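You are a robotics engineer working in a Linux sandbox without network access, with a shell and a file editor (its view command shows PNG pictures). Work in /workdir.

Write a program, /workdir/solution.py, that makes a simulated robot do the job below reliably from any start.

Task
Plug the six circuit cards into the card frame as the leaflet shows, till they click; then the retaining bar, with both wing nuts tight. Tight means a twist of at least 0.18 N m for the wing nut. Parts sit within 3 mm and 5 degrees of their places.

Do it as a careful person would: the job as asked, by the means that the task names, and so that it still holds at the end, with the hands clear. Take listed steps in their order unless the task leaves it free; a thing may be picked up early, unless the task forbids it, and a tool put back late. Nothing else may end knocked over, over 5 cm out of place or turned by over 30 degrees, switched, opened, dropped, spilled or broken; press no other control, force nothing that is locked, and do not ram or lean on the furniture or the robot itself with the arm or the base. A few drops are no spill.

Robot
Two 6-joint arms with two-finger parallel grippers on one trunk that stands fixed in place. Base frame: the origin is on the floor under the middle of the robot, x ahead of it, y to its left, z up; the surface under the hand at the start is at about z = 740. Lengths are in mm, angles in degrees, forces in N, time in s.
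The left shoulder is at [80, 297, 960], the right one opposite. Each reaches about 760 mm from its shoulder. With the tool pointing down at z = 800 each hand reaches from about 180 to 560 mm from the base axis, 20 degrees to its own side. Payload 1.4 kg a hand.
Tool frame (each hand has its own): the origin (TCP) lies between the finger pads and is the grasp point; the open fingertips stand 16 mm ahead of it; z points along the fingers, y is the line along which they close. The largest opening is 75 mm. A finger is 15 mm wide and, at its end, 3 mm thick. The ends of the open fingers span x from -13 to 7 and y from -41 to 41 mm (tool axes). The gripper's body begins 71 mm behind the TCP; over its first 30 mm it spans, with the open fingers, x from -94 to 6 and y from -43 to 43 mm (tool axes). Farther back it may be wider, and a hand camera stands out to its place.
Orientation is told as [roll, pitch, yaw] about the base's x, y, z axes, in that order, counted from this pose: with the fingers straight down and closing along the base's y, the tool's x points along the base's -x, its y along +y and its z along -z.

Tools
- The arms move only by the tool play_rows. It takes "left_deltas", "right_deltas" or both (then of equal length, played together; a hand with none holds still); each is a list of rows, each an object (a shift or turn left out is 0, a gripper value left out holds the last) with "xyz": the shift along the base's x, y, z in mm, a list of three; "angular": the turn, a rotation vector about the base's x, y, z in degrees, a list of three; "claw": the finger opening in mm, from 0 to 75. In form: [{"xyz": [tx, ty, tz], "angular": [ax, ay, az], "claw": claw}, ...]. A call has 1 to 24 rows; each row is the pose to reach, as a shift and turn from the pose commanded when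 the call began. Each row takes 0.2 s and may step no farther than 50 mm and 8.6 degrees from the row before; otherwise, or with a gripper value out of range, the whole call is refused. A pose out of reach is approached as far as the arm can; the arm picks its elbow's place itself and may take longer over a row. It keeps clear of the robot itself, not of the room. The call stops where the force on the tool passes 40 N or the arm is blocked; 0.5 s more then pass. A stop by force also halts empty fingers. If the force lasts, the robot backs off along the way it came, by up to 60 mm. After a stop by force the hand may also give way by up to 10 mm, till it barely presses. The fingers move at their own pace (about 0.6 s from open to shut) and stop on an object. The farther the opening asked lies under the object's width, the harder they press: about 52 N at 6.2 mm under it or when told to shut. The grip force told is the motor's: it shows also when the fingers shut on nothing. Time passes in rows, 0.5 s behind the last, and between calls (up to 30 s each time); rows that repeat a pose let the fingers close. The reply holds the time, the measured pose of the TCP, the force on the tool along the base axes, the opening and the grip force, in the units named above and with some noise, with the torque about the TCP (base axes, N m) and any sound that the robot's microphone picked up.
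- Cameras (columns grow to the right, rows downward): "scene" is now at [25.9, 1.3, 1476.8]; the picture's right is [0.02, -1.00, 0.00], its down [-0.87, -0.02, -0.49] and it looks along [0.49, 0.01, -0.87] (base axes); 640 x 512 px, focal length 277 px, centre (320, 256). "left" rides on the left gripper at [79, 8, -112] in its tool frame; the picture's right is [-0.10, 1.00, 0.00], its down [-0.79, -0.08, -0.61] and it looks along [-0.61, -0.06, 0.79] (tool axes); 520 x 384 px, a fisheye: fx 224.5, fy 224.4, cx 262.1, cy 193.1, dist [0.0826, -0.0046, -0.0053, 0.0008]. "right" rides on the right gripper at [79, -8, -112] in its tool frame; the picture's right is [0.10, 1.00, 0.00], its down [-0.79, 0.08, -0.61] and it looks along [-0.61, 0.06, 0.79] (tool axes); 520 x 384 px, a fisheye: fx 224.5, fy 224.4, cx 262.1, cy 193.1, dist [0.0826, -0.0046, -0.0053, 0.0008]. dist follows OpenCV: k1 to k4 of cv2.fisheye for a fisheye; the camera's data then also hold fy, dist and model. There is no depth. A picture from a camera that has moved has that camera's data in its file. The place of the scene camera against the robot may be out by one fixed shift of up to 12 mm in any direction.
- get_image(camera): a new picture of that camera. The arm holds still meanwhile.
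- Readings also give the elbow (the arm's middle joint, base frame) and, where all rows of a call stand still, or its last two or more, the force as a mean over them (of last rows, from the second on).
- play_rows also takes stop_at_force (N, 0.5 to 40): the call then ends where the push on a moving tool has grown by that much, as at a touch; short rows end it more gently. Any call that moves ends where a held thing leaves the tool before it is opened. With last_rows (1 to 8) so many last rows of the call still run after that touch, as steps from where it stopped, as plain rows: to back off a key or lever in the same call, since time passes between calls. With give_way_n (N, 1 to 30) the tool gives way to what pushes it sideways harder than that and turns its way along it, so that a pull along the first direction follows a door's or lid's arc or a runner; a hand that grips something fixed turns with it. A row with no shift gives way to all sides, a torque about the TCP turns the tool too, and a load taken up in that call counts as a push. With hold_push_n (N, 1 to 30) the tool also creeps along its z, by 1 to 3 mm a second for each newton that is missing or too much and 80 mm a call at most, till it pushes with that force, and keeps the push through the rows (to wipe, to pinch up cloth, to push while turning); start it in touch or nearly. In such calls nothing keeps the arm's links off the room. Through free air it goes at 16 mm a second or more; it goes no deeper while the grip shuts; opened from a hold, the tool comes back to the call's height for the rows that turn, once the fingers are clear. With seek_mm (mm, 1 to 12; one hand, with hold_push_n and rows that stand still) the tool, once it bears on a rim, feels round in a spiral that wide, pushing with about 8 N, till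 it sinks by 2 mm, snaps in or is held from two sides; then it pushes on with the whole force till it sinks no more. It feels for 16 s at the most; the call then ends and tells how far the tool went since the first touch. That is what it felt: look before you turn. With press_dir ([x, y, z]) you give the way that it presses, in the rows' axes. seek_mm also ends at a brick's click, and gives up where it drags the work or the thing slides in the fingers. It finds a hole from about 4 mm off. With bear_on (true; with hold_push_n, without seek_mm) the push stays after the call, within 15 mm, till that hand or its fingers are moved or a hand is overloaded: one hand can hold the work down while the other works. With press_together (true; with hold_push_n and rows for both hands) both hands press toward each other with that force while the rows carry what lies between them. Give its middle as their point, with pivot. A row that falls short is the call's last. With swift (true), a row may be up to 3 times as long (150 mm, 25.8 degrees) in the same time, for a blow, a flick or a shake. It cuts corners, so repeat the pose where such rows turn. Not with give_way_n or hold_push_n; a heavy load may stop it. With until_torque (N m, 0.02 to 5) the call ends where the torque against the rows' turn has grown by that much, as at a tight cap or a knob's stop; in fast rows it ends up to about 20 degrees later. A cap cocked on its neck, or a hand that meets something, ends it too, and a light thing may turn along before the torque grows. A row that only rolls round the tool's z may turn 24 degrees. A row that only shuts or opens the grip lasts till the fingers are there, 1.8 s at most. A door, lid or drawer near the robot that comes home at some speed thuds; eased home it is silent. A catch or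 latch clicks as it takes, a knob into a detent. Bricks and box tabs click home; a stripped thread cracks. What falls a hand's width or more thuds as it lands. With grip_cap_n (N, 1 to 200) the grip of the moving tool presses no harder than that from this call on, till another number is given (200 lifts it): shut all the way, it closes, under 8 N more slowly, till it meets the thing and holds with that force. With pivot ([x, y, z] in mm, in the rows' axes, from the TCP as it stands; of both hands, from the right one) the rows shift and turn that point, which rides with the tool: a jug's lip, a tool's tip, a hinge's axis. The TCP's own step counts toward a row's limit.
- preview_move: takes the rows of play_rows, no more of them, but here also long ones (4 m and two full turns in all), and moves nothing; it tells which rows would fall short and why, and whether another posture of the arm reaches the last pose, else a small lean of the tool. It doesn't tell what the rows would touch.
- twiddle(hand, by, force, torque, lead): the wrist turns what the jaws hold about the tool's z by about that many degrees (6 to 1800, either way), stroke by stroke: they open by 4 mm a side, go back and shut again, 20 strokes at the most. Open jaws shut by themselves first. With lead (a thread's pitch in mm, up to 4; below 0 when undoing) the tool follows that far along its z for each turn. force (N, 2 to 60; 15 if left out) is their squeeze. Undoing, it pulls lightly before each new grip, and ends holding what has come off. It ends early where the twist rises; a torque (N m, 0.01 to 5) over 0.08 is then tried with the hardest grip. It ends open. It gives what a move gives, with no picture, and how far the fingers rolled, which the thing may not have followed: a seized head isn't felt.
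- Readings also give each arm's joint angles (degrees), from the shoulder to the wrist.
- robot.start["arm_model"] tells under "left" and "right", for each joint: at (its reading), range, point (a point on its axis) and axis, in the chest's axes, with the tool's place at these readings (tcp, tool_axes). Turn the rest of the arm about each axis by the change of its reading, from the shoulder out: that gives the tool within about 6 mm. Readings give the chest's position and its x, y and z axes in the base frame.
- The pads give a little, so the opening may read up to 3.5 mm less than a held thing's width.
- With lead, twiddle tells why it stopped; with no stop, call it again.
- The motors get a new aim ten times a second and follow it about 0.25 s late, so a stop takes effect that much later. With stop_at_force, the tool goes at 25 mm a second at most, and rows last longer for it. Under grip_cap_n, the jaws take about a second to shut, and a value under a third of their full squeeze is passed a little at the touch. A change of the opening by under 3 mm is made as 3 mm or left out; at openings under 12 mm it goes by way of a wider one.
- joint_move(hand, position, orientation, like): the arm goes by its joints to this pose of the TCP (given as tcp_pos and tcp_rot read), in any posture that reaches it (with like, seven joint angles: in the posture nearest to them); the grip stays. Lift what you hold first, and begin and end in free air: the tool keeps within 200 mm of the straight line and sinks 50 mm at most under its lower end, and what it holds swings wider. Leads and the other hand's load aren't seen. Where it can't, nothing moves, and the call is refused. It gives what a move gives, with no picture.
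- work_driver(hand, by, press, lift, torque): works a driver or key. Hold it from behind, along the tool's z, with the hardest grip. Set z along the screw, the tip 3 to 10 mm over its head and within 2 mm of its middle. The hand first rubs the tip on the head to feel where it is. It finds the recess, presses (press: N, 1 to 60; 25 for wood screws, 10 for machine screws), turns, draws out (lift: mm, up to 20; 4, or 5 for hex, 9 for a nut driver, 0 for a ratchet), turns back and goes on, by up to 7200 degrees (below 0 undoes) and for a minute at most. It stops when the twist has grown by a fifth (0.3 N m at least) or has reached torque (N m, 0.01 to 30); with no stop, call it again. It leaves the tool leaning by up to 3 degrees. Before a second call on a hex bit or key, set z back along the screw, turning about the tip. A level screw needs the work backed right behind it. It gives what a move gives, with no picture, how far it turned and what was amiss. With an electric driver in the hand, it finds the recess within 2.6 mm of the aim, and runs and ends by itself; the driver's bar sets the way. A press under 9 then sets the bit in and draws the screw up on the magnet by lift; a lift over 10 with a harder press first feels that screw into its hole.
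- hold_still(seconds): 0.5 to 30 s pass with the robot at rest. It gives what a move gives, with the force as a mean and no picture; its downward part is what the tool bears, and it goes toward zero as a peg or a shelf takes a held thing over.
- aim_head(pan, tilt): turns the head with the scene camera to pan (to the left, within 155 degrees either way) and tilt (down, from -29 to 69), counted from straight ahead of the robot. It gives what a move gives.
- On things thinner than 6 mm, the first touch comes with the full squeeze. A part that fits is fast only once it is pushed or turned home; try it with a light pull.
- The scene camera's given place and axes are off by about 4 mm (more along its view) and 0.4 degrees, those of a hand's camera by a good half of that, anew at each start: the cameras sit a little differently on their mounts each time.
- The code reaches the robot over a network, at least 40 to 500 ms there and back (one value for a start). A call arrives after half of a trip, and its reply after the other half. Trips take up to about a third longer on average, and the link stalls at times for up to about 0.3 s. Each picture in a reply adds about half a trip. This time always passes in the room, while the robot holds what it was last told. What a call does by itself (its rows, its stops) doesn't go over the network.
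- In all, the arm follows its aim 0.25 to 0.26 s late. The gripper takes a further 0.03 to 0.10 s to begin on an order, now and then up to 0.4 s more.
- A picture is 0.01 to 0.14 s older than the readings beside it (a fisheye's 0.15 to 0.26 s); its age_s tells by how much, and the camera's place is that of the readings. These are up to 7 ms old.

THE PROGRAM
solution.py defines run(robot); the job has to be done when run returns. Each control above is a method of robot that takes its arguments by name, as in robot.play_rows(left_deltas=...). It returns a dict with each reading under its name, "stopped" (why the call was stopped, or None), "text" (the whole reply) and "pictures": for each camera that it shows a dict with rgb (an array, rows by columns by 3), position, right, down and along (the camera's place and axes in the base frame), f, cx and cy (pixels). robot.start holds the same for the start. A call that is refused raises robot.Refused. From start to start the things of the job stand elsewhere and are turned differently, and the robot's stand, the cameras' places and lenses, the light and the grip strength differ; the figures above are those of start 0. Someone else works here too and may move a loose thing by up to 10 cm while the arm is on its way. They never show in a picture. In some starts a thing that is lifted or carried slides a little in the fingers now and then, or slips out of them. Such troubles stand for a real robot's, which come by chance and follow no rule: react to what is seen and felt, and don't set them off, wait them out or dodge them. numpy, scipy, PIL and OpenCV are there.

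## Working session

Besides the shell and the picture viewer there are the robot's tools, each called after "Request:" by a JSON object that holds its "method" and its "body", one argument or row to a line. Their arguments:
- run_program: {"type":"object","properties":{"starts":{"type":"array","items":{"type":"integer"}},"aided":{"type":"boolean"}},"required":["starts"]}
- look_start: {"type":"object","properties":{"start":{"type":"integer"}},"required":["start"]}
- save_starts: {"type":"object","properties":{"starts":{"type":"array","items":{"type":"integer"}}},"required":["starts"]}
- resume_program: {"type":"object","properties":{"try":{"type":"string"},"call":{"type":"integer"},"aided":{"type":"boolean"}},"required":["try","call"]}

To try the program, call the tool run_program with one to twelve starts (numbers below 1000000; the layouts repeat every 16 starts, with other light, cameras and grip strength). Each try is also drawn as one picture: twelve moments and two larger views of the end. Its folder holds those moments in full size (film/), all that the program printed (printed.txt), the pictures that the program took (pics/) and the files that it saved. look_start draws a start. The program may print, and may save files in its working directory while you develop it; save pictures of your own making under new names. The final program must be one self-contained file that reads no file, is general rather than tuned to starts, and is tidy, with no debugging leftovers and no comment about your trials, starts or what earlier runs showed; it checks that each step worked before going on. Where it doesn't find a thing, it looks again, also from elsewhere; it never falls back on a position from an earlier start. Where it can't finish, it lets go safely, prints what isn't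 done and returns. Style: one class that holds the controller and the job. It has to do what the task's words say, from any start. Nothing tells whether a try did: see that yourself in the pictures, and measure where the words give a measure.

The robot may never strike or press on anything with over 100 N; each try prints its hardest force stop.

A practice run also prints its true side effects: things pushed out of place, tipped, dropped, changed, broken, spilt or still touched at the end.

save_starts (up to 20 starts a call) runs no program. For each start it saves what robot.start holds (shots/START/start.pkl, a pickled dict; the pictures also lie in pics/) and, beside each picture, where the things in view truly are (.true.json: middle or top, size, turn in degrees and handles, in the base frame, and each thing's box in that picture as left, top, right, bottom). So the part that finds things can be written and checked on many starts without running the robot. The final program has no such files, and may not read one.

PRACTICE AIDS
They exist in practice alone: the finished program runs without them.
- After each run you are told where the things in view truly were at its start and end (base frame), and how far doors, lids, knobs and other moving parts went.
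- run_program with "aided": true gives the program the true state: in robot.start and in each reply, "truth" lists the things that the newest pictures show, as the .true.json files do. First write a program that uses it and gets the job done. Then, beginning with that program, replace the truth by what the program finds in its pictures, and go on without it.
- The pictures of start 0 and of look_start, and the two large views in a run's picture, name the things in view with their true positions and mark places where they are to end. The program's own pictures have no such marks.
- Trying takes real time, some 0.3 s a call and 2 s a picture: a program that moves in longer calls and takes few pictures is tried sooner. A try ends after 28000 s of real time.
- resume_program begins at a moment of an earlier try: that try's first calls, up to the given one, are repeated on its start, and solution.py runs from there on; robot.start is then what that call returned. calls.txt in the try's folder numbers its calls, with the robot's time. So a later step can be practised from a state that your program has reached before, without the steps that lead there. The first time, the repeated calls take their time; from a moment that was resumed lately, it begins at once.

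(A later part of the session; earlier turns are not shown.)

```bash
cd /workdir; cat src/30_models.py src/35_room.py src/50_core.py
```

```text
# ------------------------------------------------------------------ the things

def finger_solids(hand, opening):
    """Both fingers in the tool's frame."""
    solids = []
    for side in (-1, 1):
        short = (side == 1) == (hand == 'left')
        sections = [(15.1, 5.9, -4.5, 0.0, 2.8), (-14.1, 7.6, -29.3, 0.4, 6.7),
                    (-50.9, 7.4, -52.5, 1.6, 22.3) if short else (-56.8, 7.9, -62.0, 0.8, 24.2),
                    (-68.0, 7.9, -70.0, 1.6, 23.5)]
        rings = [[(x, side * (opening / 2 + y), z)
                  for x, y in ((near, inner), (near, outer), (far, outer), (far, inner))]
                 for z, near, far, inner, outer in sections]
        solids += [loft(a, b, 'finger') for a, b in zip(rings, rings[1:])]
    return solids


def hide(view, solids, seen, margin=3):
    """Mark what the solids cover in the picture as not to be used."""
    covered = np.zeros(view.free.shape, np.uint8)
    for solid in solids:
        steps = np.linspace(0, 1, 6)[:, None]
        points = np.vstack([a + (b - a) * steps for a, b, *_ in solid.edges])
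        outline = cv2.convexHull(np.round(project(view, carry(seen, points))).astype(np.int32))
        cv2.fillConvexPoly(covered, outline, 1)
    view.free[cv2.dilate(covered, np.ones((2 * margin + 1,) * 2, np.uint8)) > 0] = 0


def gripper_body(opening):
    reach = max(opening / 2 + 27, 47)
    return [box((-90, 12), (-reach, reach), (-80, -66), 'finger'),
            box((-90, 8), (-47, 47), (-105, -75), 'finger'),
            box((-80, -5), (-36, 36), (-190, -100), 'finger')]


def frame_solids():
    """The card frame: x runs from slot 1 to slot 6, the red panel faces -y."""
    def level(xs, ys, z):
        return [(xs[i], ys[j], z) for i, j in ((0, 0), (1, 0), (1, 1), (0, 1))]

    solids = [blind(box((-150, 150), (-85, 85), (-1, 0), 'mat')),
              box((-127.2, 127.2), (-60.6, 60.5), (4, 27.6), 'plate'),
              box((-126.5, 126.5), (-61.4, -60.6), (4.5, 27), 'panel'),
              box((-107.8, 107.8), (-55.9, 55.9), (27.6, 30.7), 'board')]
    for x in SLOTS:
        solids += [box((x - 5, x + 5), (-34, 34), (30.7, 38.7), 'socket'),
                   box((x - 1.44, x + 1.44), (-34.2, 16.6), (38.6, 38.72), 'hole')]
        for s in (-1, 1):
            ys = (34 * s, 43 * s)
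            solids += [box((x - 4.87, x + 4.87), ys, (30.7, 69.9), 'guide'),
                       loft(level((x - 4.6, x + 4.6), (39.5 * s, 43 * s), 69.9),
                            level((x - 4.6, x + 4.6), (42.8 * s, 43 * s), 73.2), 'guide')]
            solids += [loft(level((x + 1.2 * t, x + 4.87 * t), ys, 69.9),
                            level((x + 4 * t, x + 4.87 * t), ys, GUIDE_TOP), 'guide') for t in (-1, 1)]
    for x in STUDS:
        solids += [loft(ring(x, 0, 27.6, 6, 6), ring(x, 0, POST_TOP, 6, 6), 'steel'),
                   rod(x, 0, (POST_TOP, STUD_TOP - 2), 2.4, 'steel'),
                   rod(x, 0, (STUD_TOP - 2, STUD_TOP), 2.4, 'steel', 1.4)]
    return solids


def card_solids(colour):
    """A card: its parts face +x, its contact tab lies toward -y."""
    return [box((-0.8, 0.8), (-38, 38), (CARD_TAB, CARD_SHOULDER), 'card'),
            box((-0.8, 0.8), (-31.7, 15.9), (0, CARD_TAB), 'card'),
            box((-5.8, 5.9), (-25.8, 25.8), (CARD_SHOULDER, 77.8), colour)]


def studded(colours):
    """The share of a card's face that its blue parts take up; a middling one if little shows."""
    if len(colours) < 60:
        return 0.05
    blueness = np.log((np.array(colours)[:, 2] + 8) / (np.array(colours)[:, 0] + 8))
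    return np.mean(blueness > np.percentile(blueness, 25) + 0.6)


def board_solids(mat_ends):
    return [blind(box((-110, mat_ends), (-170, 185), (-1, 0), 'mat')),
            box((-85, 85), (-155, 155), (0, BOARD_TOP), 'wood')]


def card_board_solids():
    return board_solids(110) + [
        box((x + 1.5 * s, x + 9 * s), (y - 33, y + 33), (BOARD_TOP, 25.7), 'strip')
        for x, y in HOLDERS for s in (-1, 1)]


def clamp_board_solids():
    return (board_solids(-10) + [blind(box((50, 130), (-170, 185), (-1, 0), 'table'))]
            + [box((-65, -5.2), (y - 4.8, y + 4.8), (BOARD_TOP, 22), 'strip') for y in (-90, 90)]
            + [rod(40, y, (BOARD_TOP, 18.3), 1.8, 'strip') for y in (-80, 20)])


def bar_solids():
    half = [(128, 7), (126, 9), (-126, 9), (-128, 7)]
    return ([prism(half + [(x, -y) for x, y in half[::-1]], 0, BAR_THICKNESS, 'steel')]
            + [rod(x, 0, (BAR_THICKNESS - 0.1, BAR_THICKNESS + 0.02), 2.95, 'hole') for x in STUDS])


def nut_solids():
    """A wing nut: z runs along its thread, x along its wings."""
    wing = ((6, 1.6), (15.9, 6.9), (15.5, 17.4), (11.9, 19), (8.7, 18.2), (5.4, 9.6))
    return ([rod(0, 0, (0, 9.3), 6.4, 'steel'), rod(0, 0, (-0.02, 9.32), 2.85, 'hole')]
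            + [loft(*([(s * x, y, z) for x, z in wing] for y in (-2, 2)), 'steel') for s in (-1, 1)])


def resting(solids, rotation):
    """The pose in which a turned thing rests on the level plane z = 0, centred over the origin."""
    corners = np.vstack([solid.corners for solid in solids])
    middle = rotation @ (corners.min(0) + corners.max(0)) / 2
    return pose((-middle[0], -middle[1], -(corners @ rotation[2]).min()), rotation)


def nut_rests():
    """The ways in which a nut may lie or stand on the table or a board, or lean on its edge."""
    solids = nut_solids()
    ways = [(tilt, 0, height) for tilt in (90, 115, 0) for height in (0, BOARD_TOP)]
    return [raised(resting(solids, rot_z(yaw) @ rot_x(tilt) @ rot_z(roll)), height)
            for tilt, roll, height in ways + [(74, -22, 0), (74, 22, 0), (66, 0, 0)]
            for yaw in range(0, 360 if tilt else 180, 15)]


def tilt_of(a):
    return np.degrees(np.arccos(np.clip(a[2, 2], -1, 1)))


def squared(held, axis):
    """A part's pose in the tool's frame once the jaws have centred it and lined up one of its axes."""
    across = held[:3, axis] * np.sign(held[1, axis])
    held = turned(held, np.degrees(np.cross(across, (0, 1, 0))), (0, 0, 10))
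    return shifted(held, (0, -held[1, 3], 0))


def lean_for(grip, tilt):
    """The lean of the tool at which a nut held by `grip` comes nearest to a tilt: (miss, lean)."""
    held = squared(inv(grip), 0)
    return min((abs(tilt_of(aim((0, 0, 0), 0, lean) @ held) - tilt), lean) for lean in range(-35, 46, 5))


def pinch(point, yaw, lean, depth):
    """A grip on a point, in its thing's frame, with the fingertips reaching `depth` below it."""
    along = FINGERTIP - (depth - 5.2 * abs(np.sin(np.radians(lean)))) / np.cos(np.radians(lean))
    return aim(point, yaw, lean) @ pose((-0.3, 0, -along))


# ------------------------------------------------------------------ room to move

def block(where, xs, ys, zs):
    """An obstacle: the way into its own frame, and its half sizes."""
    low, high = np.sort([xs, ys, zs]).T
    return inv(where @ pose((low + high) / 2)), (high - low) / 2


def blocks_of(solids, where):
    return [block(where, *np.c_[s.corners.min(0) - (1, 1, 0), s.corners.max(0) + (1, 1, 0)])
            for s in solids if s.edges and s.colour != 'hole']


def skin(solids, spacing):
    """Points along the edges of solids."""
    return np.vstack([np.linspace(a, b, int(norm(b - a) / spacing) + 2)[:-1]
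                      for solid in solids for a, b, *_ in solid.edges])


def gripper_skin(hand, opening):
    reach = max(opening / 2 + 24, 43)
    body = [box((-94, 6), (-reach, reach), (-101, -71), 'finger'),
            box((-80, -8), (-20, 20), (-230, -71), 'finger'),
            box((-62, -26), (-36, 36), (-230, -71), 'finger'),
            box((-70, -18), (-30, 30), (-72, -71), 'finger'),
            box((-10, 75), (-12, 12), (-150, -125), 'finger')]
    camera = placed([box((-16, 16), (-17, 17), (-28, 3), 'finger')],
                    pose((79, 8 * SIDE[hand], -112), rot_y(-37.7)))
    return np.vstack([skin(finger_solids(hand, opening), 5) + (0, 0, 0.9), skin(body + camera, 12)])


def clearance(points, tool, blocks):
    """The least distance from points that ride with the tool to any obstacle."""
    into = np.array([b[0] for b in blocks]) @ tool
    halves = np.array([b[1] for b in blocks])
    near = norm(np.maximum(np.abs(into[:, :3, 3]) - halves, 0), axis=1) < 260
    if not near.any():
        return 100.0
    beyond = (np.abs(into[near, :3, :3] @ points.T + into[near, :3, 3:])
              - halves[near, :, None])
    deepest = beyond.max(1).min()
    return deepest if deepest < 0 else np.sqrt((np.maximum(beyond, 0) ** 2).sum(1).min())


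class CardFrameJob:
    """The controller of both arms, what it knows of the bench, and the job itself."""

    def __init__(self, robot):
        self.robot = robot
        self.random = np.random.default_rng(0)
        self.state, self.doubt = np.zeros(57), np.eye(57) * 1e4
        self.arms = {hand: Bag(lead=np.zeros(6), trim=np.zeros(6), adrift=False) for hand in SIDE}
        self.note(robot.start)
        spread = np.r_[[1.5] * 6, 0.4 * JOINT_SAG + 0.01, JOINT_PLAY, [0.4] * 3, [0.25] * 3]
        for hand, arm in self.arms.items():
            self.state[STATE[hand][6:12]] = JOINT_SAG
            self.doubt[STATE[hand], STATE[hand]] = spread ** 2
            arm.command, arm.looked_at = arm.read, arm.joints
            arm.mount = self.camera_mount(hand, view_of(robot.start['pictures'][hand]))
            arm.goal = self.tool(hand)
        self.bodies = {'frame': frame_solids(), 'card board': card_board_solids(),
                       'clamp board': clamp_board_solids()}
        self.parts = {colour: Bag(solids=card_solids('unknown'), on='card board', plain=False,
                                  pose=flat(x, y, BOARD_TOP), spacing=2.0, least_quality=0.55,
                                  at_rest=[0.7, 1.5, 0.2, 0.2, 1, 0.5], axis=1, width=51.6,
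                                  leeway=(1.5, 1.2))
                      for colour, (x, y) in zip(LEAFLET, HOLDERS)}
        self.parts['bar'] = Bag(solids=bar_solids(), on='clamp board', plain=False,
                                pose=flat(-35, 0, 22, 90), spacing=1.5, least_quality=0.45,
                                at_rest=[2, 2, 0.2, 0.2, 0.1, 1], axis=1, width=18.0,
                                leeway=(1.8, 1.2))
        self.walls = []

    # -------------------------------------------------------------- readings

    def call(self, name, **arguments):
        reply = getattr(self.robot, name)(**arguments)
        self.note(reply)
        return reply

    def note(self, reply):
        for hand, arm in self.arms.items():
            if hand + '_tcp_pos' in reply:
                turn = Rotation.from_euler('xyz', reply[hand + '_tcp_rot'], degrees=True)
                arm.read = pose(reply[hand + '_tcp_pos'], turn.as_matrix() @ DOWN)
                arm.joints = arm_joints(hand, arm.read)
                arm.opening = reply[hand + '_gripper_width']

    def camera_mount(self, hand, view):
        """Where a hand's camera truly sits, told by the fingers in its picture."""
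        arm = self.arms[hand]
        backdrop = blind(box((-400, 300), (-400, 400), (150, 151), 'mat'))
        fingers = model_of([backdrop] + finger_solids(hand, arm.opening), 1.5)
        view.free[245:] = 0
        given = inv(arm.read) @ view.pose
        found = fit_edges([(view, inv(given))], fingers, np.eye(4), [2.3] * 3 + [0.25] * 3)
        return inv(found.pose) @ given

    def play_kept(self, hand, joints):
        """How much of the play seen at the last look still holds at these joint angles."""
        return np.exp(-((joints - self.arms[hand].looked_at) / 12) ** 2)

    def bias(self, hand, joints):
        """True joint angles less those that the motors read."""
        offset, sag, play, _ = self.state[STATE[hand]].reshape(4, 6)
        return (offset + sag * weight_torques(hand, joints) + play * self.play_kept(hand, joints)
                - JOINT_BACKLASH * self.arms[hand].lead)

    def tool(self, hand):
        """The best guess at where the tool truly is."""
        joints = self.arms[hand].joints
        return arm_pose(hand, joints + self.bias(hand, joints))

    def mount(self, hand):
        return nudge(self.state[STATE[hand][18:]]) @ self.arms[hand].mount

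    def where(self, name):
        """The pose of a hand, a large thing or a part, in the base frame."""
        if name in SIDE:
            return self.tool(name)
        if name in LANDMARKS:
            x, y, yaw = self.state[STATE[name]]
            return flat(x, y, TABLE, yaw)
        if name == 'table':
            return pose((0, 0, TABLE))
        return self.where(self.parts[name].on) @ self.parts[name].pose

    def attach(self, name, support, where=None):
        """From now on the part rides with `support`."""
        where = self.where(name) if where is None else where
        self.parts[name].on, self.parts[name].pose = support, inv(self.where(support)) @ where

    def riders(self, support):
        return {name: part for name, part in self.parts.items() if part.on == support}

    def load_of(self, support, but=None):
        """The solids of the parts that ride with `support`, in its frame."""
        return [solid for name, part in self.riders(support).items() if name != but
                for solid in placed(part.solids, part.pose)]

    # -------------------------------------------------------------- seeing

    def unsettle(self, name, mm, degrees):
        """Allow that a large thing has moved by about this much."""
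        self.doubt[STATE[name], STATE[name]] += np.square([mm, mm, degrees])

    def relocate(self, name, where):
        index = STATE[name]
        self.state[index] = *where[:2, 3], yaw_of(where)
        self.doubt[index, :] = self.doubt[:, index] = 0
        self.unsettle(name, 8, 3)

    def model(self, name):
        """A large thing with what it bears; shiny loose parts serve as occluders only."""
        solids = list(self.bodies[name])
        for part in self.riders(name).values():
            solids += [s if part.plain else blind(s) for s in placed(part.solids, part.pose)]
        return model_of(solids)

    def look(self, hand):
        """Take a picture with a hand's camera and learn from the large things in it."""
        arm = self.arms[hand]
        view = view_of(self.call('get_image', camera=hand)['pictures'][hand])
        view.hand, view.sighted = hand, set()
        self.screen(view)

        play, kept = STATE[hand][12:18], self.play_kept(hand, arm.joints)
        self.state[play] *= kept
        self.doubt[play, :] *= kept[:, None]
        self.doubt[:, play] *= kept
        self.doubt[play, play] += JOINT_PLAY ** 2 * (1.5 - kept ** 2)
        arm.looked_at = arm.joints
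        for name in sorted(LANDMARKS, key=lambda n: norm(self.where(n)[:2, 3] - arm.read[:2, 3])):
            self.unsettle(name, 0.2, 0.05)
            self.sight(view, name)
        return view

    def screen(self, view):
        """Mask the gripper's body; `view.beyond` also masks the fingers and what they hold."""
        hand = view.hand
        opening, seen = self.arms[hand].opening, inv(self.mount(hand))
        hide(view, gripper_body(opening), seen)
        view.beyond = Bag(**{**vars(view), 'free': view.free.copy()})
        hide(view.beyond, finger_solids(hand, opening), seen, 2)
        hide(view.beyond, self.load_of(hand), seen, 4)

    def camera(self, view):
        return self.tool(view.hand) @ self.mount(view.hand)

    def expected(self, view, name):
        """How a large thing should appear, and how that changes with the filter's state."""
        hand, joints = view.hand, self.arms[view.hand].joints
        where, tool = self.where(name), self.tool(hand)

        def into_thing(origin, axes):
            to_thing = where[:3, :3].T
            lever = np.radians(np.cross(axes.T, where[:3, 3] - origin)).T
            return np.block([[to_thing @ axes, to_thing @ lever], [np.zeros((3, 3)), to_thing @ axes]])

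        by_joint = -into_thing(tool[:3, 3], np.eye(3)) @ arm_jacobian(hand, joints)
        jacobian = np.zeros((6, len(self.state)))
        jacobian[:, STATE[hand]] = np.hstack([by_joint, by_joint * weight_torques(hand, joints),
                                              by_joint, -into_thing(tool[:3, 3], tool[:3, :3])])
        jacobian[:, STATE[name]] = into_thing(where[:3, 3], np.eye(3))[:, [0, 1, 5]]
        return inv(self.camera(view)) @ where, jacobian

    def sight(self, view, name):
        """Fit a large thing near where it is expected and correct the filter by it."""
        seen, jacobian = self.expected(view, name)
        if norm(seen[:3, 3]) > 520:
            return False
        model = self.model(name)
        spread = jacobian @ self.doubt @ jacobian.T
        loose = 4 * spread + np.diag([1.0] * 3 + [0.1] * 3)
        if np.trace(spread[:3, :3]) > 40:
            seen_at = self.scan(view, name, model, 30, (-4, -2, 0, 2, 4))
            found = fit_edges([(view.beyond, np.eye(4))], model, seen_at, loose, prior=seen)
        else:
            found = fit_edges([(view.beyond, np.eye(4))], model, seen, loose, (8, 4, 3))
        miss = step_of(inv(seen) @ found.pose)
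        noise = 5 * found.spread + np.diag([0.01] * 3 + [0.001] * 3)
        self.trace('sight', name, found, miss, miss @ np.linalg.solve(spread + noise, miss))
        if found.count < 120 or found.quality < 0.55:
            return False
        if miss @ np.linalg.solve(spread + noise, miss) > 40:
            self.unsettle(name, 4, 1.5)
            spread = jacobian @ self.doubt @ jacobian.T
            if miss @ np.linalg.solve(spread + noise, miss) > 90:
                return False
        gain = self.doubt @ jacobian.T @ np.linalg.inv(spread + noise)
        self.state += gain @ miss
        self.doubt -= gain @ jacobian @ self.doubt
        self.doubt = (self.doubt + self.doubt.T) / 2
        view.sighted.add(name)
        return True

    def scan(self, view, name, model, reach, turns):
        """The best match for a large thing within `reach` of its place, in the camera's frame."""
        camera = self.camera(view)
        best = match(view.beyond, camera, model, self.where(name), 25, 160, reach, turns, 3.0)[0]
        return inv(camera) @ best[1]

    def trace(self, *things):
        pass

    def refit(self, view, name, spread, spans=(8, 4, 3), nudges=()):
        """Fit a part in a picture, from its believed pose and from nudged ones.

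        The pose found is in the frame of what bears the part.
        """
        part, where = self.parts[name], self.where(name)
        around = placed(finger_solids(view.hand, self.arms[view.hand].opening + 1),
                        inv(where) @ self.tool(view.hand))
        for other in (*LANDMARKS, view.hand):
            if norm(self.where(other)[:2, 3] - where[:2, 3]) < 260:
                around += placed(self.bodies.get(other, []) + self.load_of(other, but=name),
                                 inv(where) @ self.where(other))
        model = model_of(part.solids + [blind(solid) for solid in around], part.spacing)
        views = [(view, inv(self.camera(view)) @ self.where(part.on))]
        found = max((fit_edges(views, model, part.pose @ step, spread, spans, part.pose)
                     for step in (np.eye(4), *nudges)), key=lambda fit: fit.quality)
        self.trace('refit', name, found, step_of(inv(part.pose) @ found.pose))
        return found
```

```bash
cd /workdir; cat src/55_move.py src/60_survey.py src/65_hold.py
```

```text
    # -------------------------------------------------------------- moving

    def play(self, hand, aims, **options):
        """Send joint aims as rows; returns the last reply."""
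        arm = self.arms[hand]
        poses = [arm.command]
        for joints in aims:
            start, goal = poses[-1], arm_pose(hand, np.clip(joints, JOINT_LOW - 1, JOINT_HIGH + 1))
            count = int(max(np.divide(gap(start, goal), (48, 8.2)))) + 1
            poses += [between(start, goal, (k + 1) / count) for k in range(count)]
        heard = ''
        for first in range(1, len(poses), 24):
            batch, origin = poses[first:first + 24], arm.command
            rows = [{'xyz': (p[:3, 3] - origin[:3, 3]).tolist(),
                     'angular': vec_of(p[:3, :3] @ origin[:3, :3].T).tolist()} for p in batch]
            reply = self.call('play_rows', **{hand + '_deltas': rows}, **options)
            heard += reply['text']
            arm.command = batch[-1]
            if reply['stopped'] or 'short by' in reply['text']:
                self.trace('cut')
                arm.command, arm.goal, arm.adrift = arm.read, self.tool(hand), True
                break
        return Bag(stopped=reply['stopped'], clicked='snap' in heard or 'click' in heard, text=heard)

    def follow(self, hand, path, forces=None, **options):
        """Take the tool through true joint angles, leading each joint by its friction."""
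        arm = self.arms[hand]
        last, aims = arm_joints(hand, arm.goal), []
        for k, joints in enumerate(path):
            arm.lead = np.clip(arm.lead + (joints - last) / 0.25, -1, 1)
            arm.target = joints - self.bias(hand, joints - self.state[STATE[hand][:6]])
            extra = 0 if forces is None else yielding(hand, joints, forces[k])
            aims.append(arm.target + JOINT_FRICTION * arm.lead - JOINT_DROOP + arm.trim + extra)
            last = joints
        arm.goal = arm_pose(hand, last)
        return self.play(hand, aims + aims[-1:], **options)

    def line(self, hand, start, goal, step):
        """Joint angles along a straight line, slowing toward its end."""
        count = int(1.3 * max(np.divide(gap(start, goal), (step, min(step, 6))))) + 2
        shares = np.sin(np.pi / 2 * np.arange(1, count + 1) / count)
        return [arm_joints(hand, between(start, goal, share)) for share in shares]

    def glide(self, hand, goal, step=6.0, **options):
        return self.follow(hand, self.line(hand, self.arms[hand].goal, goal, step), **options)

    def press(self, hand, force, start=(0, 0, 0), rows=4):
        """Stay in place and let the push go from `start` to `force`."""
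        joints = arm_joints(hand, self.arms[hand].goal)
        return self.follow(hand, [joints] * rows, np.linspace(start, force, rows + 1)[1:])

    def retrim(self, hand):
        """After a move through free air: allow next time for what the joints fell short."""
        arm = self.arms[hand]
        if not arm.adrift:
            arm.trim = np.clip(arm.trim + 0.35 * (arm.target - arm.joints), -3, 3)

    def grip(self, hand, opening, **options):
        self.call('play_rows', **{hand + '_deltas': [{'claw': float(opening)}]}, **options)
        return self.arms[hand].opening

    def obstacles(self, but=()):
        frame = self.where('frame')
        blocks = [block(pose(), (-500, 1500), (-1500, 1500), (0, TABLE)),
                  block(frame, (-128, 128), (-62, 61), (0, 31)),
                  block(frame, (-95, 95), (-34, 34), (0, SOCKET_TOP))] + self.walls
        blocks += [block(frame, (-95, 95), (34 * s, 43 * s), (0, GUIDE_TOP)) for s in (-1, 1)]
        for x in STUDS:
            blocks += [block(frame, (x - 6, x + 6), (-6, 6), (0, POST_TOP)),
                       block(frame, (x - 3, x + 3), (-3, 3), (0, STUD_TOP))]
        for name in LANDMARKS[1:]:
            blocks += blocks_of(self.bodies[name], self.where(name))
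        for name, part in self.parts.items():
            if part.on not in SIDE and name not in but:
                blocks += blocks_of(part.solids, self.where(name))
        return blocks

    def outline(self, hand):
        """Points on the gripper and on what it holds."""
        load = self.load_of(hand)
        points = gripper_skin(hand, self.arms[hand].opening)
        return np.vstack([points, skin(load, 6)]) if load else points

    def route(self, hand, start, goal):
        """Joint angles from one pose to another that keep as clear of everything as may be."""
        points, blocks = self.outline(hand), self.obstacles()
        ends = [(end, clearance(points, end, blocks) - 1) for end in (start, goal)]

        def stopover(end, rise, drift):
            for share in np.linspace(1, 0, 11):
                trial = shifted(end, (*drift, share * rise))
                if room_left(hand, trial) > 2:
                    return trial
            return end

        def rate(stops, enough):
            path, worst = [], 0.0
            for a, b in zip(stops, stops[1:]):
                joints, far = arm_joints(hand, a), arm_joints(hand, b)
                while norm(far - joints) > 1e-6 and worst > enough:
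                    here = arm_pose(hand, joints)
                    room = clearance(points, here, blocks)
                    wanted = min([22] + [free + 0.3 * gap(here, end)[0] for end, free in ends])
                    worst = min(worst, room - wanted)
                    speed = gap(here, arm_pose(hand, joints + 0.01 * unit(far - joints)))
                    step = np.clip(0.8 * room, 7, 36)
                    stride = 0.01 / max(np.divide(speed, (step, min(0.4 * step, 7.5))))
                    joints = joints + min(stride, 9, norm(far - joints)) * unit(far - joints)
                    path.append(joints)
            return worst, path

        best = rate([start, goal], -np.inf)
        for attempt in range(60):
            if best[0] > -0.5:
                break
            drifts = self.random.normal(0, 2.0 * max(attempt - 3, 0), (2, 2))
            rises = [30 * (attempt + 1)] * 2 if attempt < 4 else self.random.uniform(15, 170, 2)
            stops = [stopover(*choice) for choice in zip((start, goal), rises, drifts)]
            best = max(best, rate([start, *stops, goal], best[0]), key=lambda way: way[0])
        self.trace('route', best[0], attempt, len(best[1]))
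        return best[1]

    def travel(self, hand, goal):
        """Go round all obstacles to a pose in free air."""
        arm = self.arms[hand]
        if room_left(hand, goal) < -1:
            raise RuntimeError('a place that the job needs is out of reach')
        for _ in range(3):
            if arm.adrift:
                self.anchor(hand)
            arm.goal = self.tool(hand)
            path = [arm_joints(hand, arm.goal)] + self.route(hand, arm.goal, goal)
            ease = [path[-1] + share * (path[max(len(path) - 2, 0)] - path[-1]) for share in (0.4, 0.1, 0)]
            self.follow(hand, path[1:-1] + ease)
            if not arm.adrift:
                return self.retrim(hand)
        raise RuntimeError(f'the {hand} arm is held up on its way')

    def anchor(self, hand):
        """After a stop the robot's aim is unknown: give it a known one."""
        arm = self.arms[hand]
        here = raised(arm.read, 3)
        angles = Rotation.from_matrix(here[:3, :3] @ DOWN).as_euler('xyz', degrees=True)
        try:
            self.call('joint_move', hand=hand, position=here[:3, 3].tolist(),
                      orientation=angles.tolist(), like=np.insert(arm.joints, 2, 0).tolist())
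            arm.command = here
        except self.robot.Refused:
            pass
        arm.adrift, arm.trim = False, np.zeros(6)

    def park(self, hand):
        self.travel(hand, aim((200, 480 * SIDE[hand], 1000), 40 * SIDE[hand]))

    def run_in(self, hand, goal, work, height):
        """A pose above the goal from which every joint has some way to go."""
        joints, pivot = arm_joints(hand, goal), carry(goal, work)
        axes = rot_z(bearing_of(hand, pivot))
        starts = [raised(turned(goal, axes @ turn, pivot), height)
                  for turn in product((-3, 3), (-4, -2, 0, 2, 4), (-3, 3))]
        return max(starts, key=lambda start: min(
            room_left(hand, start), (np.abs(arm_joints(hand, start) - joints) / JOINT_FRICTION).min()))

    def home_in(self, hand, wanted, look, work, within, height=12.0, tries=3):
        """Repeat one and the same approach till the camera shows the tool where it is wanted.

        `work` holds the points (tool frame) that matter, `within` the level and the upright
        miss that they may have. Returns whether they got there.
        """
        def there():
            miss = carry(self.tool(hand), work) - carry(wanted(), work)
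            self.trace('miss', miss, self.arms[hand].target - self.arms[hand].joints)
            return norm(miss[:, :2], axis=1).max() < within[0] and np.abs(miss[:, 2]).max() < within[1]

        offset = inv(wanted()) @ self.run_in(hand, wanted(), np.mean(work, 0), height + 6)
        for _, repeat in product(range(tries), range(4)):
            goal = wanted()
            above = raised(goal, 0.6 * height)
            self.follow(hand, self.line(hand, self.arms[hand].goal, goal @ offset, 14)
                        + self.line(hand, goal @ offset, above, 6)[:-1] + self.line(hand, above, goal, 3))
            self.retrim(hand)
            if self.arms[hand].adrift:
                return False
            if repeat == 3 or there():
                if not look():
                    return False
                if there():
                    return True
        return False

    # -------------------------------------------------------------- finding things

    def overview(self, names=LANDMARKS):
        """Find large things with the head camera, the arms being out of its way."""
        sides = {'frame': 0, 'card board': 230, 'clamp board': -250}
        missing = set(names)
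        for pan, tilt in ((0, 60), (20, 55), (-20, 55), (0, 69)):
            self.call('aim_head', pan=pan, tilt=tilt)
            view = view_of(self.call('get_image', camera='scene')['pictures']['scene'])
            for name in sorted(missing):
                model = self.model(name)
                height = 30 if name == 'frame' else BOARD_TOP
                rough = match(view, view.pose, model, flat(430, sides[name], TABLE), height,
                              190, 230, range(0, 360, 12), 5)[0][1]
                score, where = max((match(view, view.pose, model, rough @ flat(0, 0, 0, flip), height,
                                          190, 25, range(-9, 10, 3), 3.5)[0] for flip in (0, 180)),
                                   key=lambda result: result[0])
                self.trace('overview', name, score, where[:2, 3], yaw_of(where))
                if score > 0.4:
                    self.relocate(name, where)
                    missing.remove(name)
            if not missing:
                return
        raise RuntimeError('not found: ' + ', '.join(sorted(missing)))

    def vantage(self, hand, spot, yaw, height, least_lean=0):
        """A reachable pose at about this height from which the camera has a spot in view."""
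        points, blocks = self.outline(hand), self.obstacles()
        heading = rot_z(yaw)[:, 0]
        inward = -rot_z(bearing_of(hand, spot))[:, 0]
        for back, lean in sorted(product(range(0, 300, 20), range(least_lean, 31, 10)),
                                 key=lambda choice: choice[0] + 3 * choice[1]):
            place = np.r_[spot[:2], height] + back * inward + (30 - 2.0 * lean) * heading
            view = aim(place, yaw, lean)
            if room_left(hand, view) > 6 and clearance(points, view, blocks) > 18:
                return view
        raise RuntimeError('no place to look from')

    def survey(self):
        """Find the frame and the boards, then look closely with the hands."""
        for hand, arm in self.arms.items():
            path = np.linspace(arm_joints(hand, arm.goal),
                               arm_joints(hand, aim((200, 480 * SIDE[hand], 1000), 40 * SIDE[hand])), 14)
            self.follow(hand, path[1:])
        self.overview()
        boards = np.array([self.where(name)[:3, 3] for name in LANDMARKS[1:]])
        back = boards[:, 0].mean() + 235
        self.walls = [block(pose(), (back, back + 200), (-900, 900), (0, TABLE + 270)),
                      block(pose(), (0, 900), (boards[1, 1] - 500, boards[1, 1] - 200), (0, TABLE + 110)),
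                      block(pose(), (-150, 70), (-110, 110), (0, 1500))]

    def inspect(self, hand, name, turn=0.0, height=930.0, spot=(0, 0, 0), lean=0):
        """Look at a large thing from above; if it isn't there, find it again."""
        for attempt in range(4):
            place = carry(self.where(name), spot)
            yaw = bearing_of(hand, place) + turn + 25 * (attempt // 2)
            self.travel(hand, self.vantage(hand, place, yaw, height, lean))
            view = self.look(hand)
            if name in view.sighted or self.regain(view, name):
                return view
            for arm in SIDE:
                self.park(arm)
            self.overview([name])
        raise RuntimeError(f'the {name} cannot be made out')

    def regain(self, view, name):
        """Search a picture widely for a large thing that has been moved."""
        model = self.model(name)
        seen = self.scan(view, name, model, 125, range(-42, 43, 6))
        found = fit_edges([(view.beyond, np.eye(4))], model, seen, [10] * 3 + [4] * 3, (12, 6, 3))
        self.trace('regain', name, found)
        if found.quality < 0.6 or found.count < 200:
            return False
        self.relocate(name, self.camera(view) @ found.pose)
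        return self.sight(view, name)

    def face_frame(self, hand):
        """Tell the frame's ends apart: the sockets' dark slits run out toward the red panel."""
        lead = 0.0
        for turn in (0, 50, -50):
            view = self.inspect(hand, 'frame', turn)
            model, seen = self.model('frame'), inv(self.camera(view)) @ self.where('frame')
            for x in SLOTS:
                front, rear = (colours_at(view.beyond, model, seen, [(x, s * y, SOCKET_TOP) for y in range(20, 33)])
                               for s in (-1, 1))
                if min(len(front), len(rear)) > 4:
                    lead += np.log((rear[:, 1].mean() + 5) / (front[:, 1].mean() + 5))
            self.trace('facing', lead)
            if abs(lead) > 1.2:
                break
        if lead < 0:
            self.state[STATE['frame'][2]] += 180
            self.unsettle('frame', 1, 0.2)

    def sort_cards(self):
        """Tell which card stands in which holder, and which way it faces."""
        shades, faces = [[] for _ in HOLDERS], [{-1: [], 1: []} for _ in HOLDERS]
        for side in (1, -1):
            board = self.where('card board')
            turn = wrap(yaw_of(board) + 90 * (1 + side) - bearing_of('left', board[:3, 3]))
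            view = self.inspect('left', 'card board', np.clip(turn, -80, 80), 925, (20 * side, -30, 0), 20)
            model = self.model('card board')
            seen = inv(self.camera(view)) @ self.where('card board')
            wood = np.median(colours_at(view.beyond, model, seen, list(product(
                range(-70, 71, 10), (-140, -35, -25, 90, 130), [BOARD_TOP]))), 0)
            view.beyond.image = view.image * (COLOURS['wood'][:3] / wood).astype(np.float32)
            for k, (x, y) in enumerate(HOLDERS):
                shades[k] += list(colours_at(view.beyond, model, seen, list(product(
                    [x + 6 * side], y + np.arange(-20, 21, 2), [BOARD_TOP + 72]))))
                faces[k][side] += list(colours_at(view.beyond, model, seen, list(product(
                    [x + 3 * side], y + np.arange(-30, 31, 1.5), BOARD_TOP + np.arange(30, 46, 1.5)))))
        looks = opponent(np.array([np.median(shade or [COLOURS['unknown'][:3]], 0) for shade in shades]))
        known = opponent(np.array([COLOURS[colour][:3] for colour in LEAFLET]) * (0.66, 0.54, 0.43))
        costs = norm((known[:, None] - looks) * (0.7, 1, 1), axis=2)
        for colour, k in zip(LEAFLET, linear_sum_assignment(costs)[1]):
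            ahead, behind = (studded(faces[k][side]) for side in (1, -1))
            self.trace('card', colour, k, costs[:, k], ahead, behind, len(faces[k][1]), len(faces[k][-1]), np.median(shades[k], 0))
            card = self.parts[colour]
            card.solids, card.plain = card_solids(colour), True
            card.pose = (flat(*HOLDERS[k], BOARD_TOP, 0 if ahead > behind else 180)
                         @ pose((-0.2, 0, 0), rot_y(2.0)))

    # -------------------------------------------------------------- taking hold

    def locate(self, view, name):
        """Follow a resting part in a picture; says whether it is still there."""
        part = self.parts[name]
        found = self.refit(view, name, part.at_rest)
        if found.quality > part.least_quality:
            part.pose = found.pose
        return found.quality > part.least_quality

    def track(self, view, name, sure=True):
        """Follow a held part, which may slide or swing in the fingers; says whether it is there."""
        part = self.parts[name]
        pads = inv(part.pose) @ pose((0, 0, 10))
        swings = [turned(np.eye(4), swing * pads[:3, 1], pads[:3, 3]) for swing in (-6, -3, 3, 6)]
        tight = [0.5, 0.3, 0.3, 0.3, 0.4, 0.3] if sure else [1.5, 1, 1, 0.7, 1.5, 0.7]
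        found = self.refit(view, name, spread_about(pads, tight), (3, 3), [] if sure else swings[1:3])
        if found.quality < part.least_quality + 0.17:
            moved = self.refit(view, name, spread_about(pads, [3, 1, 3, 1, 5, 1]), (5, 3), swings)
            found = moved if moved.quality > found.quality + 0.06 else found
        if found.quality > part.least_quality:
            part.pose = found.pose
        return found.quality > part.least_quality

    def take(self, hand, name, wanted, opening, rise):
        """Grip a part with the tool at `wanted()` and lift it; says whether it came along."""
        def look():
            return self.locate(self.look(hand), name)

        self.grip(hand, opening)
        self.travel(hand, raised(wanted(), 25))
        if not (look() and self.home_in(hand, wanted, look, [(0, 0, 10)], self.parts[name].leeway)):
            return False
        self.trace('at', step_of(inv(wanted()) @ self.tool(hand)))
        width = self.grip(hand, 0)
        self.trace('width', width)
        support = self.parts[name].on
        self.attach(name, hand)
        self.parts[name].pose = before = squared(self.parts[name].pose, self.parts[name].axis)
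        self.glide(hand, raised(self.arms[hand].goal, rise), 6)
        if support in LANDMARKS:
            self.unsettle(support, 1.5, 0.5)
        held = self.track(self.look(hand), name, sure=False)
        self.trace('in hand', step_of(self.parts[name].pose @ inv(before)))
        return held

    def steer(self, hand, name, place, points, within, height, mark='frame'):
        """Bring a held part to `place()`, judged by some of its points and by a large thing."""
        part = self.parts[name]

        def wanted():
            return place() @ inv(part.pose)

        def look():
            view = self.look(hand)
            return self.track(view, name) and (mark is None or mark in view.sighted)

        self.travel(hand, raised(wanted(), height + 5))
        return look() and self.home_in(hand, wanted, look, carry(part.pose, points), within, height)

    def lower(self, hand, name, place, step=3.0):
        """Move a held part straight to a place; returns how far above it the part stays."""
        self.glide(hand, place @ inv(self.parts[name].pose), step)
        self.trace('lowered', step_of(inv(place) @ self.where(name)), self.reply.get(hand + '_contact_force'))
        return self.where(name)[2, 3] - place[2, 3]

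    def let_go(self, hand, name, support, opening, rise=25.0):
        self.grip(hand, opening)
        self.attach(name, support)
        self.glide(hand, raised(self.arms[hand].goal, rise), 8)
```

```bash
cd /workdir; cat src/70_cards.py src/72_bar.py src/74_nuts.py; cat dev/dbg.py dev/x7.py dev/x8.py dev/x9.py dev/x3.py dev/t.sh dev/mk.sh
```

```text
    # -------------------------------------------------------------- the cards

    def slot(self, colour, height=CARD_HOME):
        return self.where('frame') @ pose((SLOTS[LEAFLET.index(colour)], 0, height))

    def card_grip(self, colour):
        """The hand, and the grip on the handle's ends, that reach both holder and slot best."""
        options = []
        for hand, yaw, lean in product(SIDE, (0, 180), range(0, 41, 5)):
            grip = pinch((0, 0, 71.5), yaw, lean, 5.5)
            take = self.where(colour) @ grip
            room = min(room_left(hand, p) for p in (
                take, raised(take, 35), self.slot(colour) @ grip, self.slot(colour, 92) @ grip))
            high = room_left(hand, self.slot(colour, 125) @ grip)
            options.append((lean / 10 + max(12 - room, 0) / 2 + 2 * (high < 2) + 2 * (hand == 'right'),
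                            hand, yaw, lean, room, grip))
        best = min(options, key=lambda option: option[0])
        self.trace('grip', colour, *best[:5])
        return best[1], best[-1]

    def plug_card(self, colour):
        hand, grip = self.card_grip(colour)
        if not self.take(hand, colour, lambda: self.where(colour) @ grip, 66, 30):
            return False
        corners = [(0, -38, CARD_TAB), (0, 38, CARD_TAB)]
        if not self.steer(hand, colour, lambda: self.slot(colour, GUIDE_TOP - 3), corners, (1.3, 3), 10):
            return False
        self.lower(hand, colour, self.slot(colour, GUIDE_TOP - 21))
        self.lower(hand, colour, self.slot(colour))
        reply = self.press(hand, (0, 0, -20), rows=8)
        self.trace('pushed', reply.clicked, self.reply.get(hand + '_contact_force'))
        self.press(hand, (0, 0, 0), (0, 0, -20))
        self.track(self.look(hand), colour)
        self.trace('end', step_of(inv(self.slot(colour)) @ self.where(colour)))
        self.let_go(hand, colour, 'frame', 66)
        self.parts[colour].pose = inv(self.where('frame')) @ self.slot(colour)
        return True

    # -------------------------------------------------------------- the bar

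    def bar_grip(self):
        """The hand, grip and way round that reach both the bar and the studs best."""
        options = []
        for hand, yaw, flip, lean in product(SIDE, (0, 180), (0, 180), range(0, 46, 5)):
            grip = pinch((36 if yaw else -36, 0, BAR_THICKNESS / 2), yaw, lean, 7)
            take, put = self.where('bar') @ grip, self.where('frame') @ flat(0, 0, POST_TOP, flip) @ grip
            room = min(room_left(hand, p) for p in (take, raised(take, 35), put, raised(put, 38)))
            options.append((lean / 10 + max(12 - room, 0) / 2, hand, yaw, lean, room, flip, grip))
        best = min(options, key=lambda option: option[0])
        self.trace('grip', *best[:6])
        return best[1], best[-1], best[-2]

    def lay_bar(self):
        hand, grip, flip = self.bar_grip()

        def place(height):
            return self.where('frame') @ flat(0, 0, height, flip)

        self.locate(self.inspect(hand, 'clamp board', spot=(-35, 0, 0)), 'bar')
        if not self.take(hand, 'bar', lambda: self.where('bar') @ grip, 36, 30):
            return False
        holes = [(x, 0, 0) for x in STUDS]
        for attempt in range(8):
            aside = self.random.normal(0, 0.25 * max(attempt - 1, 0), 3) * (1, 1, 0)
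            self.steer(hand, 'bar', lambda: shifted(place(STUD_TOP + 2.5), aside), holes, (1.0, 2), 10)
            self.lower(hand, 'bar', shifted(place(STUD_TOP - 7), aside), 2)
            self.trace('holes', carry(inv(place(STUD_TOP)) @ self.where('bar'), holes))
            if carry(self.where('bar'), holes)[:, 2].max() < TABLE + STUD_TOP - 3:
                break
            self.glide(hand, raised(self.arms[hand].goal, 20))
        self.track(self.look(hand), 'bar')
        self.lower(hand, 'bar', place(POST_TOP), 2)
        self.track(self.look(hand), 'bar')
        self.trace('end', step_of(inv(place(POST_TOP)) @ self.where('bar')))
        self.let_go(hand, 'bar', 'frame', 36)
        return True


    # -------------------------------------------------------------- finding and standing the nuts

    def nut_places(self, view, middle, half):
        """Places round `middle` where a picture shows something like a lying or standing nut."""
        camera, bare = self.camera(view), Bag(**{**vars(view.beyond), 'free': view.beyond.free.copy()})
        for name in LANDMARKS:
            solids = [s for s in self.bodies[name] if s.edges and s.colour != 'wood'] + self.load_of(name)
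            if name != 'clamp board':
                hide(bare, solids, inv(camera) @ self.where(name), 2)
        rests = [rest for rest in nut_rests() if round(tilt_of(rest)) in (0, 90) and rest[2, 3] < 9]
        places = likely_places(bare, camera, model_of(nut_solids(), 1.3), rests,
                               np.r_[middle[:2], TABLE + 14], half)
        self.trace('places', [(round(s, 2), p[:2].round()) for s, p in places[:4]])
        return [(score, place) for score, place in places if score > 0.17]

    def study(self, name, place):
        """Make out from two sides how a nut lies at a place; says whether one is there."""
        hand = min(SIDE, key=lambda side: range_of(side, place) + 60 * SIDE[side])
        support = min(LANDMARKS[1:], key=lambda thing: norm(self.where(thing)[:2, 3] - place[:2]))
        spot, views = carry(inv(self.where(support)), place) * (1, 1, 0), []
        self.grip(hand, NUT_OPENING)
        for turn in (-45, 45):
            place = carry(self.where(support), spot)
            self.travel(hand, self.vantage(hand, place, bearing_of(hand, place) + turn, 805))
            view = self.look(hand)
            views.append((view.beyond, inv(self.where(support)) @ self.camera(view)))
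            for _, seen in self.nut_places(view, carry(self.where(support), spot), 45)[:2 - len(views)]:
                spot = carry(inv(self.where(support)), seen) * (1, 1, 0)
        score, found = best_rest(views, model_of(nut_solids(), 1.3), nut_rests(), spot)
        self.trace('study', name, score, found, tilt_of(found.pose), found.pose[:3, 3])
        if score < 0.22 or found.quality < 0.42:
            return False
        level = inv(found.pose) @ pose(carry(found.pose, NUT_MIDDLE))
        self.parts[name] = Bag(solids=nut_solids(), on=support, pose=found.pose, plain=False, spacing=1.3,
                               least_quality=0.42, axis=0, width=31.8, leeway=(2.0, 2.4),
                               at_rest=spread_about(level, [2, 2, 0.3, 1, 1, 3]))
        return True

    def find_nuts(self, names):
        """Search the clamp board and round it for loose nuts."""
        places = []
        for y in (-125, 0, 115):
            view = self.inspect('right', 'clamp board', 0, 900, (0, y, 0))
            board = self.where('clamp board')
            places += [(score, carry(inv(board), place))
                       for score, place in self.nut_places(view, carry(board, (0, y, 0)), 200)]
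        tried, names = [], list(names)
        for _, spot in sorted(places, key=lambda place: -place[0]):
            if names and all(norm(spot - other) > 25 for other in tried):
                tried.append(spot)
                if self.study(names[0], carry(self.where('clamp board'), spot)):
                    names.pop(0)

    def tip_grips(self, hand, name, where, leans=range(-35, 46, 5)):
        """The ways to take a nut at `where` by its wing tips, as (cost, grip), best first."""
        points, blocks = gripper_skin(hand, NUT_OPENING), self.obstacles(but=[name])
        grips = []
        for side, lean in product((1, -1), leans):
            across = side * where[:3, 0]
            yaw, slant = np.degrees([np.arctan2(-across[0], across[1]), np.arcsin(across[2])])
            for share in (1, 0.5) if abs(slant) > 8 else (0,):
                turn = rot_z(yaw) @ rot_x(share * slant) @ rot_y(-lean) @ DOWN
                tool = pose(carry(where, NUT_WINGS), turn) @ pose((-0.7, 0, 4 - FINGERTIP))
                room = min(room_left(hand, tool), room_left(hand, raised(tool, 30)))
                lifts = [] if room < 3 else np.arange(-3, 5.1, 0.5)
                lift = next((z for z in lifts if clearance(points, raised(tool, z), blocks) > 1.2), None)
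                if lift is not None:
                    cost = (0.5 * max(lift, 0) + abs(slant) * (1 - share) / 10 + max(12 - room, 0) / 3
                            + abs(lean) / 60)
                    grips.append((cost, inv(where) @ raised(tool, lift)))
        return sorted(grips, key=lambda grip: grip[0])

    def free_spots(self, name):
        """Places on the clamp board or the table with room for a nut."""
        blocks, board = self.obstacles(but=[name]), inv(self.where('clamp board'))
        front = min(carry(self.where(thing), (x, y, 0))[0]
                    for thing, x, y in product(LANDMARKS[1:], (-85, 85), (-155, 155)))
        halo = np.vstack([ring(0, 0, 4, radius, 12) for radius in (8, 16, 24)])
        spots = []
        for x, y in product(np.arange(front + 10, 600, 30), range(-450, 451, 30)):
            on_board = (np.abs(carry(board, (x, y, 0))[:2]) < (62, 132)).all()
            spot = np.array([x, y, TABLE + BOARD_TOP * on_board])
            if clearance(halo, pose(spot), blocks) > 3.5:
                spots.append(spot)
        return spots

    def set_down_plan(self, name, hand, grip, tilt, fits):
        """A free place, as (cost, pose), where a nut held by `grip` can rest at about this tilt."""
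        held = squared(inv(grip), 0)
        miss, lean = lean_for(grip, tilt)
        if miss > 17:
            return None
        rest = resting(nut_solids(), (aim((0, 0, 0), 0, lean) @ held)[:3, :3])
        here, options = self.where(name)[:3, 3], []
        for spot, turn in product(self.free_spots(name), range(-90, 91, 15)):
            where = flat(*spot, bearing_of(hand, spot) + turn) @ rest
            room = room_left(hand, raised(where @ inv(held), 25))
            if room > 5:
                options.append((miss / 8 + max(18 - room, 0) / 6 + norm(spot - here) / 200
                                + (spot[2] < TABLE + 1), where))
        points, blocks = gripper_skin(hand, NUT_OPENING), self.obstacles(but=[name])
        return next((option for option in sorted(options, key=lambda option: option[0])
                     if clearance(points, option[1] @ inv(held), blocks) > 0.5
                     and fits(option[1])), None)

    def next_move(self, name, fits):
        """Hand, grip and target that stand a nut where `fits` says, or else lay it ready for that."""
        def ready(hand, where):
            return any(cost < 2 and lean_for(grip, 0)[0] < 17
                       for cost, grip in self.tip_grips(hand, name, where, (-35, -30, 40, 45)))

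        grips = sorted(((cost, hand, grip) for hand in SIDE
                        for cost, grip in self.tip_grips(hand, name, self.where(name))), key=lambda g: g[0])
        for tilt in (0, 90):
            plans = []
            for cost, hand, grip in grips:
                plan = len(plans) < 3 and self.set_down_plan(
                    name, hand, grip, tilt, (lambda where: ready(hand, where)) if tilt else fits)
                if plan:
                    plans.append((cost + plan[0], hand, grip, plan[1]))
            if plans:
                return min(plans, key=lambda plan: plan[0])[1:]
        return None

    def move_nut(self, name, hand, grip, target):
        """Take a nut and set it down elsewhere."""
        support = self.parts[name].on
        target = inv(self.where(support)) @ target
        if not self.take(hand, name, lambda: self.where(name) @ grip, NUT_OPENING, 25):
            return False
        tool = target @ inv(squared(inv(grip), 0))
        floor = np.vstack([carry(target, solid.corners) for solid in nut_solids()])[:, 2].min()

        def place(height):
            where = tool @ self.parts[name].pose
            lowest = np.vstack([carry(where, solid.corners) for solid in nut_solids()])[:, 2].min()
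            return self.where(support) @ raised(where, floor - lowest + height)

        self.steer(hand, name, lambda: place(4), [(0, 0, 0)], (5, 1.5), 12, None)
        self.lower(hand, name, place(-0.5), 2)
        self.let_go(hand, name, support, NUT_OPENING)
        return True

import pickle, time, os
np.set_printoptions(precision=2, suppress=True, linewidth=220)
class Dev(CardFrameJob):
    def __init__(self, robot, load=None):
        if load:
            self.__dict__.update(pickle.load(open(load, 'rb'))); self.robot = robot
            self.log = open('trace.txt', 'w'); self.snaps = []
            return
        self.log = open('trace.txt', 'w'); self.n = 0; self.pic = 0; self.now = robot.start['time']; self.snaps = []
        super().__init__(robot)
    def save(self, tag):
        self.trace('SAVE', tag, self.n)
        pickle.dump({k: v for k, v in vars(self).items() if k not in ('robot', 'log', 'snaps', 'reply')}, open(f'{tag}.pkl', 'wb'))
    def call(self, name, **k):
        self.n += 1
        r = super().call(name, **k); self.now = r.get('time', self.now); self.reply = r
        if name == 'get_image': self.pic = self.n; self.trace('PIC', k['camera'])
        if name == 'preview_move': return r
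        for line in r['text'].split('\n'):
            if not line.startswith(('left_', 'right_', 'time', 'chest', 'head', 'picture')) and 'joints allow' not in line and 'taken' not in line and 'stops so far' not in line and line.strip(): self.trace('TEXT', line[:300])
        return r
    def look(self, hand):
        v = super().look(hand); self.snap(hand)
        for t in self.reply.get('truth', []):
            if 'nut' in t['name']: self.trace('TRUTH', t['centre'], t['yaw'], t['tilt'])
        return v
    def snap(self, hand):
        import copy
        self.snaps.append(dict(n=self.pic, hand=hand, state=self.state.copy(), doubt=self.doubt.copy(), walls=self.walls,
            arms={h: copy.deepcopy(vars(a)) for h, a in self.arms.items()}, parts={k: copy.deepcopy({a: b for a, b in vars(p).items() if a != 'solids'}) for k, p in self.parts.items()}))
    def trace(self, *things):
        out = []
        for t in things:
            if isinstance(t, Bag) and hasattr(t, 'quality'): out.append('q%.2f n%d' % (t.quality, t.count))
            elif isinstance(t, float): out.append('%.2f' % t)
            elif isinstance(t, np.ndarray): out.append(' '.join(str(t).split()))
            else: out.append(str(t))
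        print('%d %.0fs' % (self.n, self.now), *out, file=self.log, flush=True)
    def dump(self):
        pickle.dump(self.snaps, open('snaps.pkl', 'wb'))
def run(robot):
    job = Dev(robot, globals().get('LOAD'))
    try:
        main(job)
    except Exception:
        import traceback; traceback.print_exc(); print(traceback.format_exc(), file=job.log, flush=True)
    finally:
        job.dump()
def main(j):
    j.survey()
    j.face_frame('left')
    j.park('left')
    j.lay_bar()
    j.find_nuts(['nut 1','nut 2'])
    j.save('found')
    for name in ('nut 1','nut 2'):
      for attempt in range(3):
        where=j.where(name)
        if tilt_of(where)<20: break
        t0=time.process_time()
        hand,grip,target=j.next_move(name,lambda w: True)
        j.trace('plan',hand,step_of(target),arm_joints(hand,where@grip),arm_joints(hand,target@grip),time.process_time()-t0)
        j.move_nut(name,hand,grip,target)
        j.study(name,j.where(name)[:3,3])
    j.save('stood')
LOAD='/workdir/runs/019_start28/stood.pkl'
def main(j):
    name='nut 1'; hand='right'; arm=j.arms[hand]
    cost,grip=j.tip_grips(hand,name,j.where(name),[0])[0]
    j.take(hand,name,lambda: j.where(name)@grip,NUT_OPENING,25)
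    x=min(STUDS,key=lambda x: range_of(hand,carry(j.where('frame'),(x,0,0))))
    def stud(h): return carry(j.where('frame'),(x,0,h))
    def tool(h,turn):
        t=aim((0,0,0),bearing_of(hand,stud(0))+turn)
        return shifted(t,stud(h)-(t@j.parts[name].pose)[:3,3])
    def place(h,turn): return tool(h,turn)@j.parts[name].pose
    def rep(tag): j.trace(tag,carry(inv(j.where('frame')),j.where(name)[:3,3])-(x,0,STUD_TOP),'tilt',tilt_of(j.where(name)),j.reply.get('right_contact_force'),j.reply.get('right_torque'),arm.opening)
    j.steer(hand,name,lambda: place(STUD_TOP+2.5,90),[(0,0,0)],(0.8,1.5),10)
    j.save('above')
    j.lower(hand,name,place(STUD_TOP-6,90),2); rep('low')
    j.track(j.look(hand),name); rep('seen')
    h=STUD_TOP-6
    for a in (30,-30,-90):
        j.follow(hand,[arm_joints(hand,tool(h,t)) for t in np.arange(a+55,a-1,-5)]); rep('turned')
    j.track(j.look(hand),name); rep('seen')
    j.glide(hand,tool(STUD_TOP+5,-90),2); rep('pull')
    j.track(j.look(hand),name); rep('seen')
    j.save('pulled')
LOAD='/workdir/runs/022_start28/tight.pkl'
def main(j):
    name='nut 1'; hand='right'; arm=j.arms[hand]
    x=min(STUDS,key=lambda x: range_of(hand,carry(j.where('frame'),(x,0,0))))
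    def stud(h): return carry(j.where('frame'),(x,0,h))
    def tool(h,turn):
        return aim(stud(h+12),bearing_of(hand,stud(0))+turn)@pose((1,0,7-FINGERTIP))
    def rep(*tag): j.trace(*tag,step_of(inv(arm.goal)@j.tool(hand))[[0,1,5]],arm.target-arm.joints,j.reply.get('right_torque'),arm.opening)
    h=STUD_TOP-10
    for k in range(3):
        j.grip(hand,NUT_OPENING)
        j.follow(hand,[arm_joints(hand,tool(h,t)) for t in np.linspace(-90,90,25)[1:]]); rep('back'); j.retrim(hand)
        j.look(hand); rep('seen')
        j.grip(hand,0); rep('shut')
        if k==0:
            j.follow(hand,[arm_joints(hand,tool(h,t)) for t in np.linspace(90,-90,25)[1:]]); rep('turned'); continue
        for t in range(84,-91,-6):
            j.follow(hand,[arm_joints(hand,tool(h,t))]); rep('turned',t)
            if t%18==0: j.look(hand)
            if arm.adrift: return
def main(j):
    j.survey()
    j.face_frame('left')
    j.sort_cards()
    for c in LEAFLET[:3]:
        h=j.take_card(c); j.plug_card(h,c)
    j.inspect('left','frame',30,950)
#!/bin/bash
# usage: t.sh RUN [extra exclude regex]
grep -vE "PIC|route -?0.0|sight c|${2:-zzzz}" /workdir/runs/$1*/trace.txt -h | cut -c1-${W:-170}
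#!/bin/bash
cd /workdir; cat src/[0-8]*.py dev/dbg.py dev/$1.py > solution.py; python3 -c "import ast;ast.parse(open('solution.py').read())"
```

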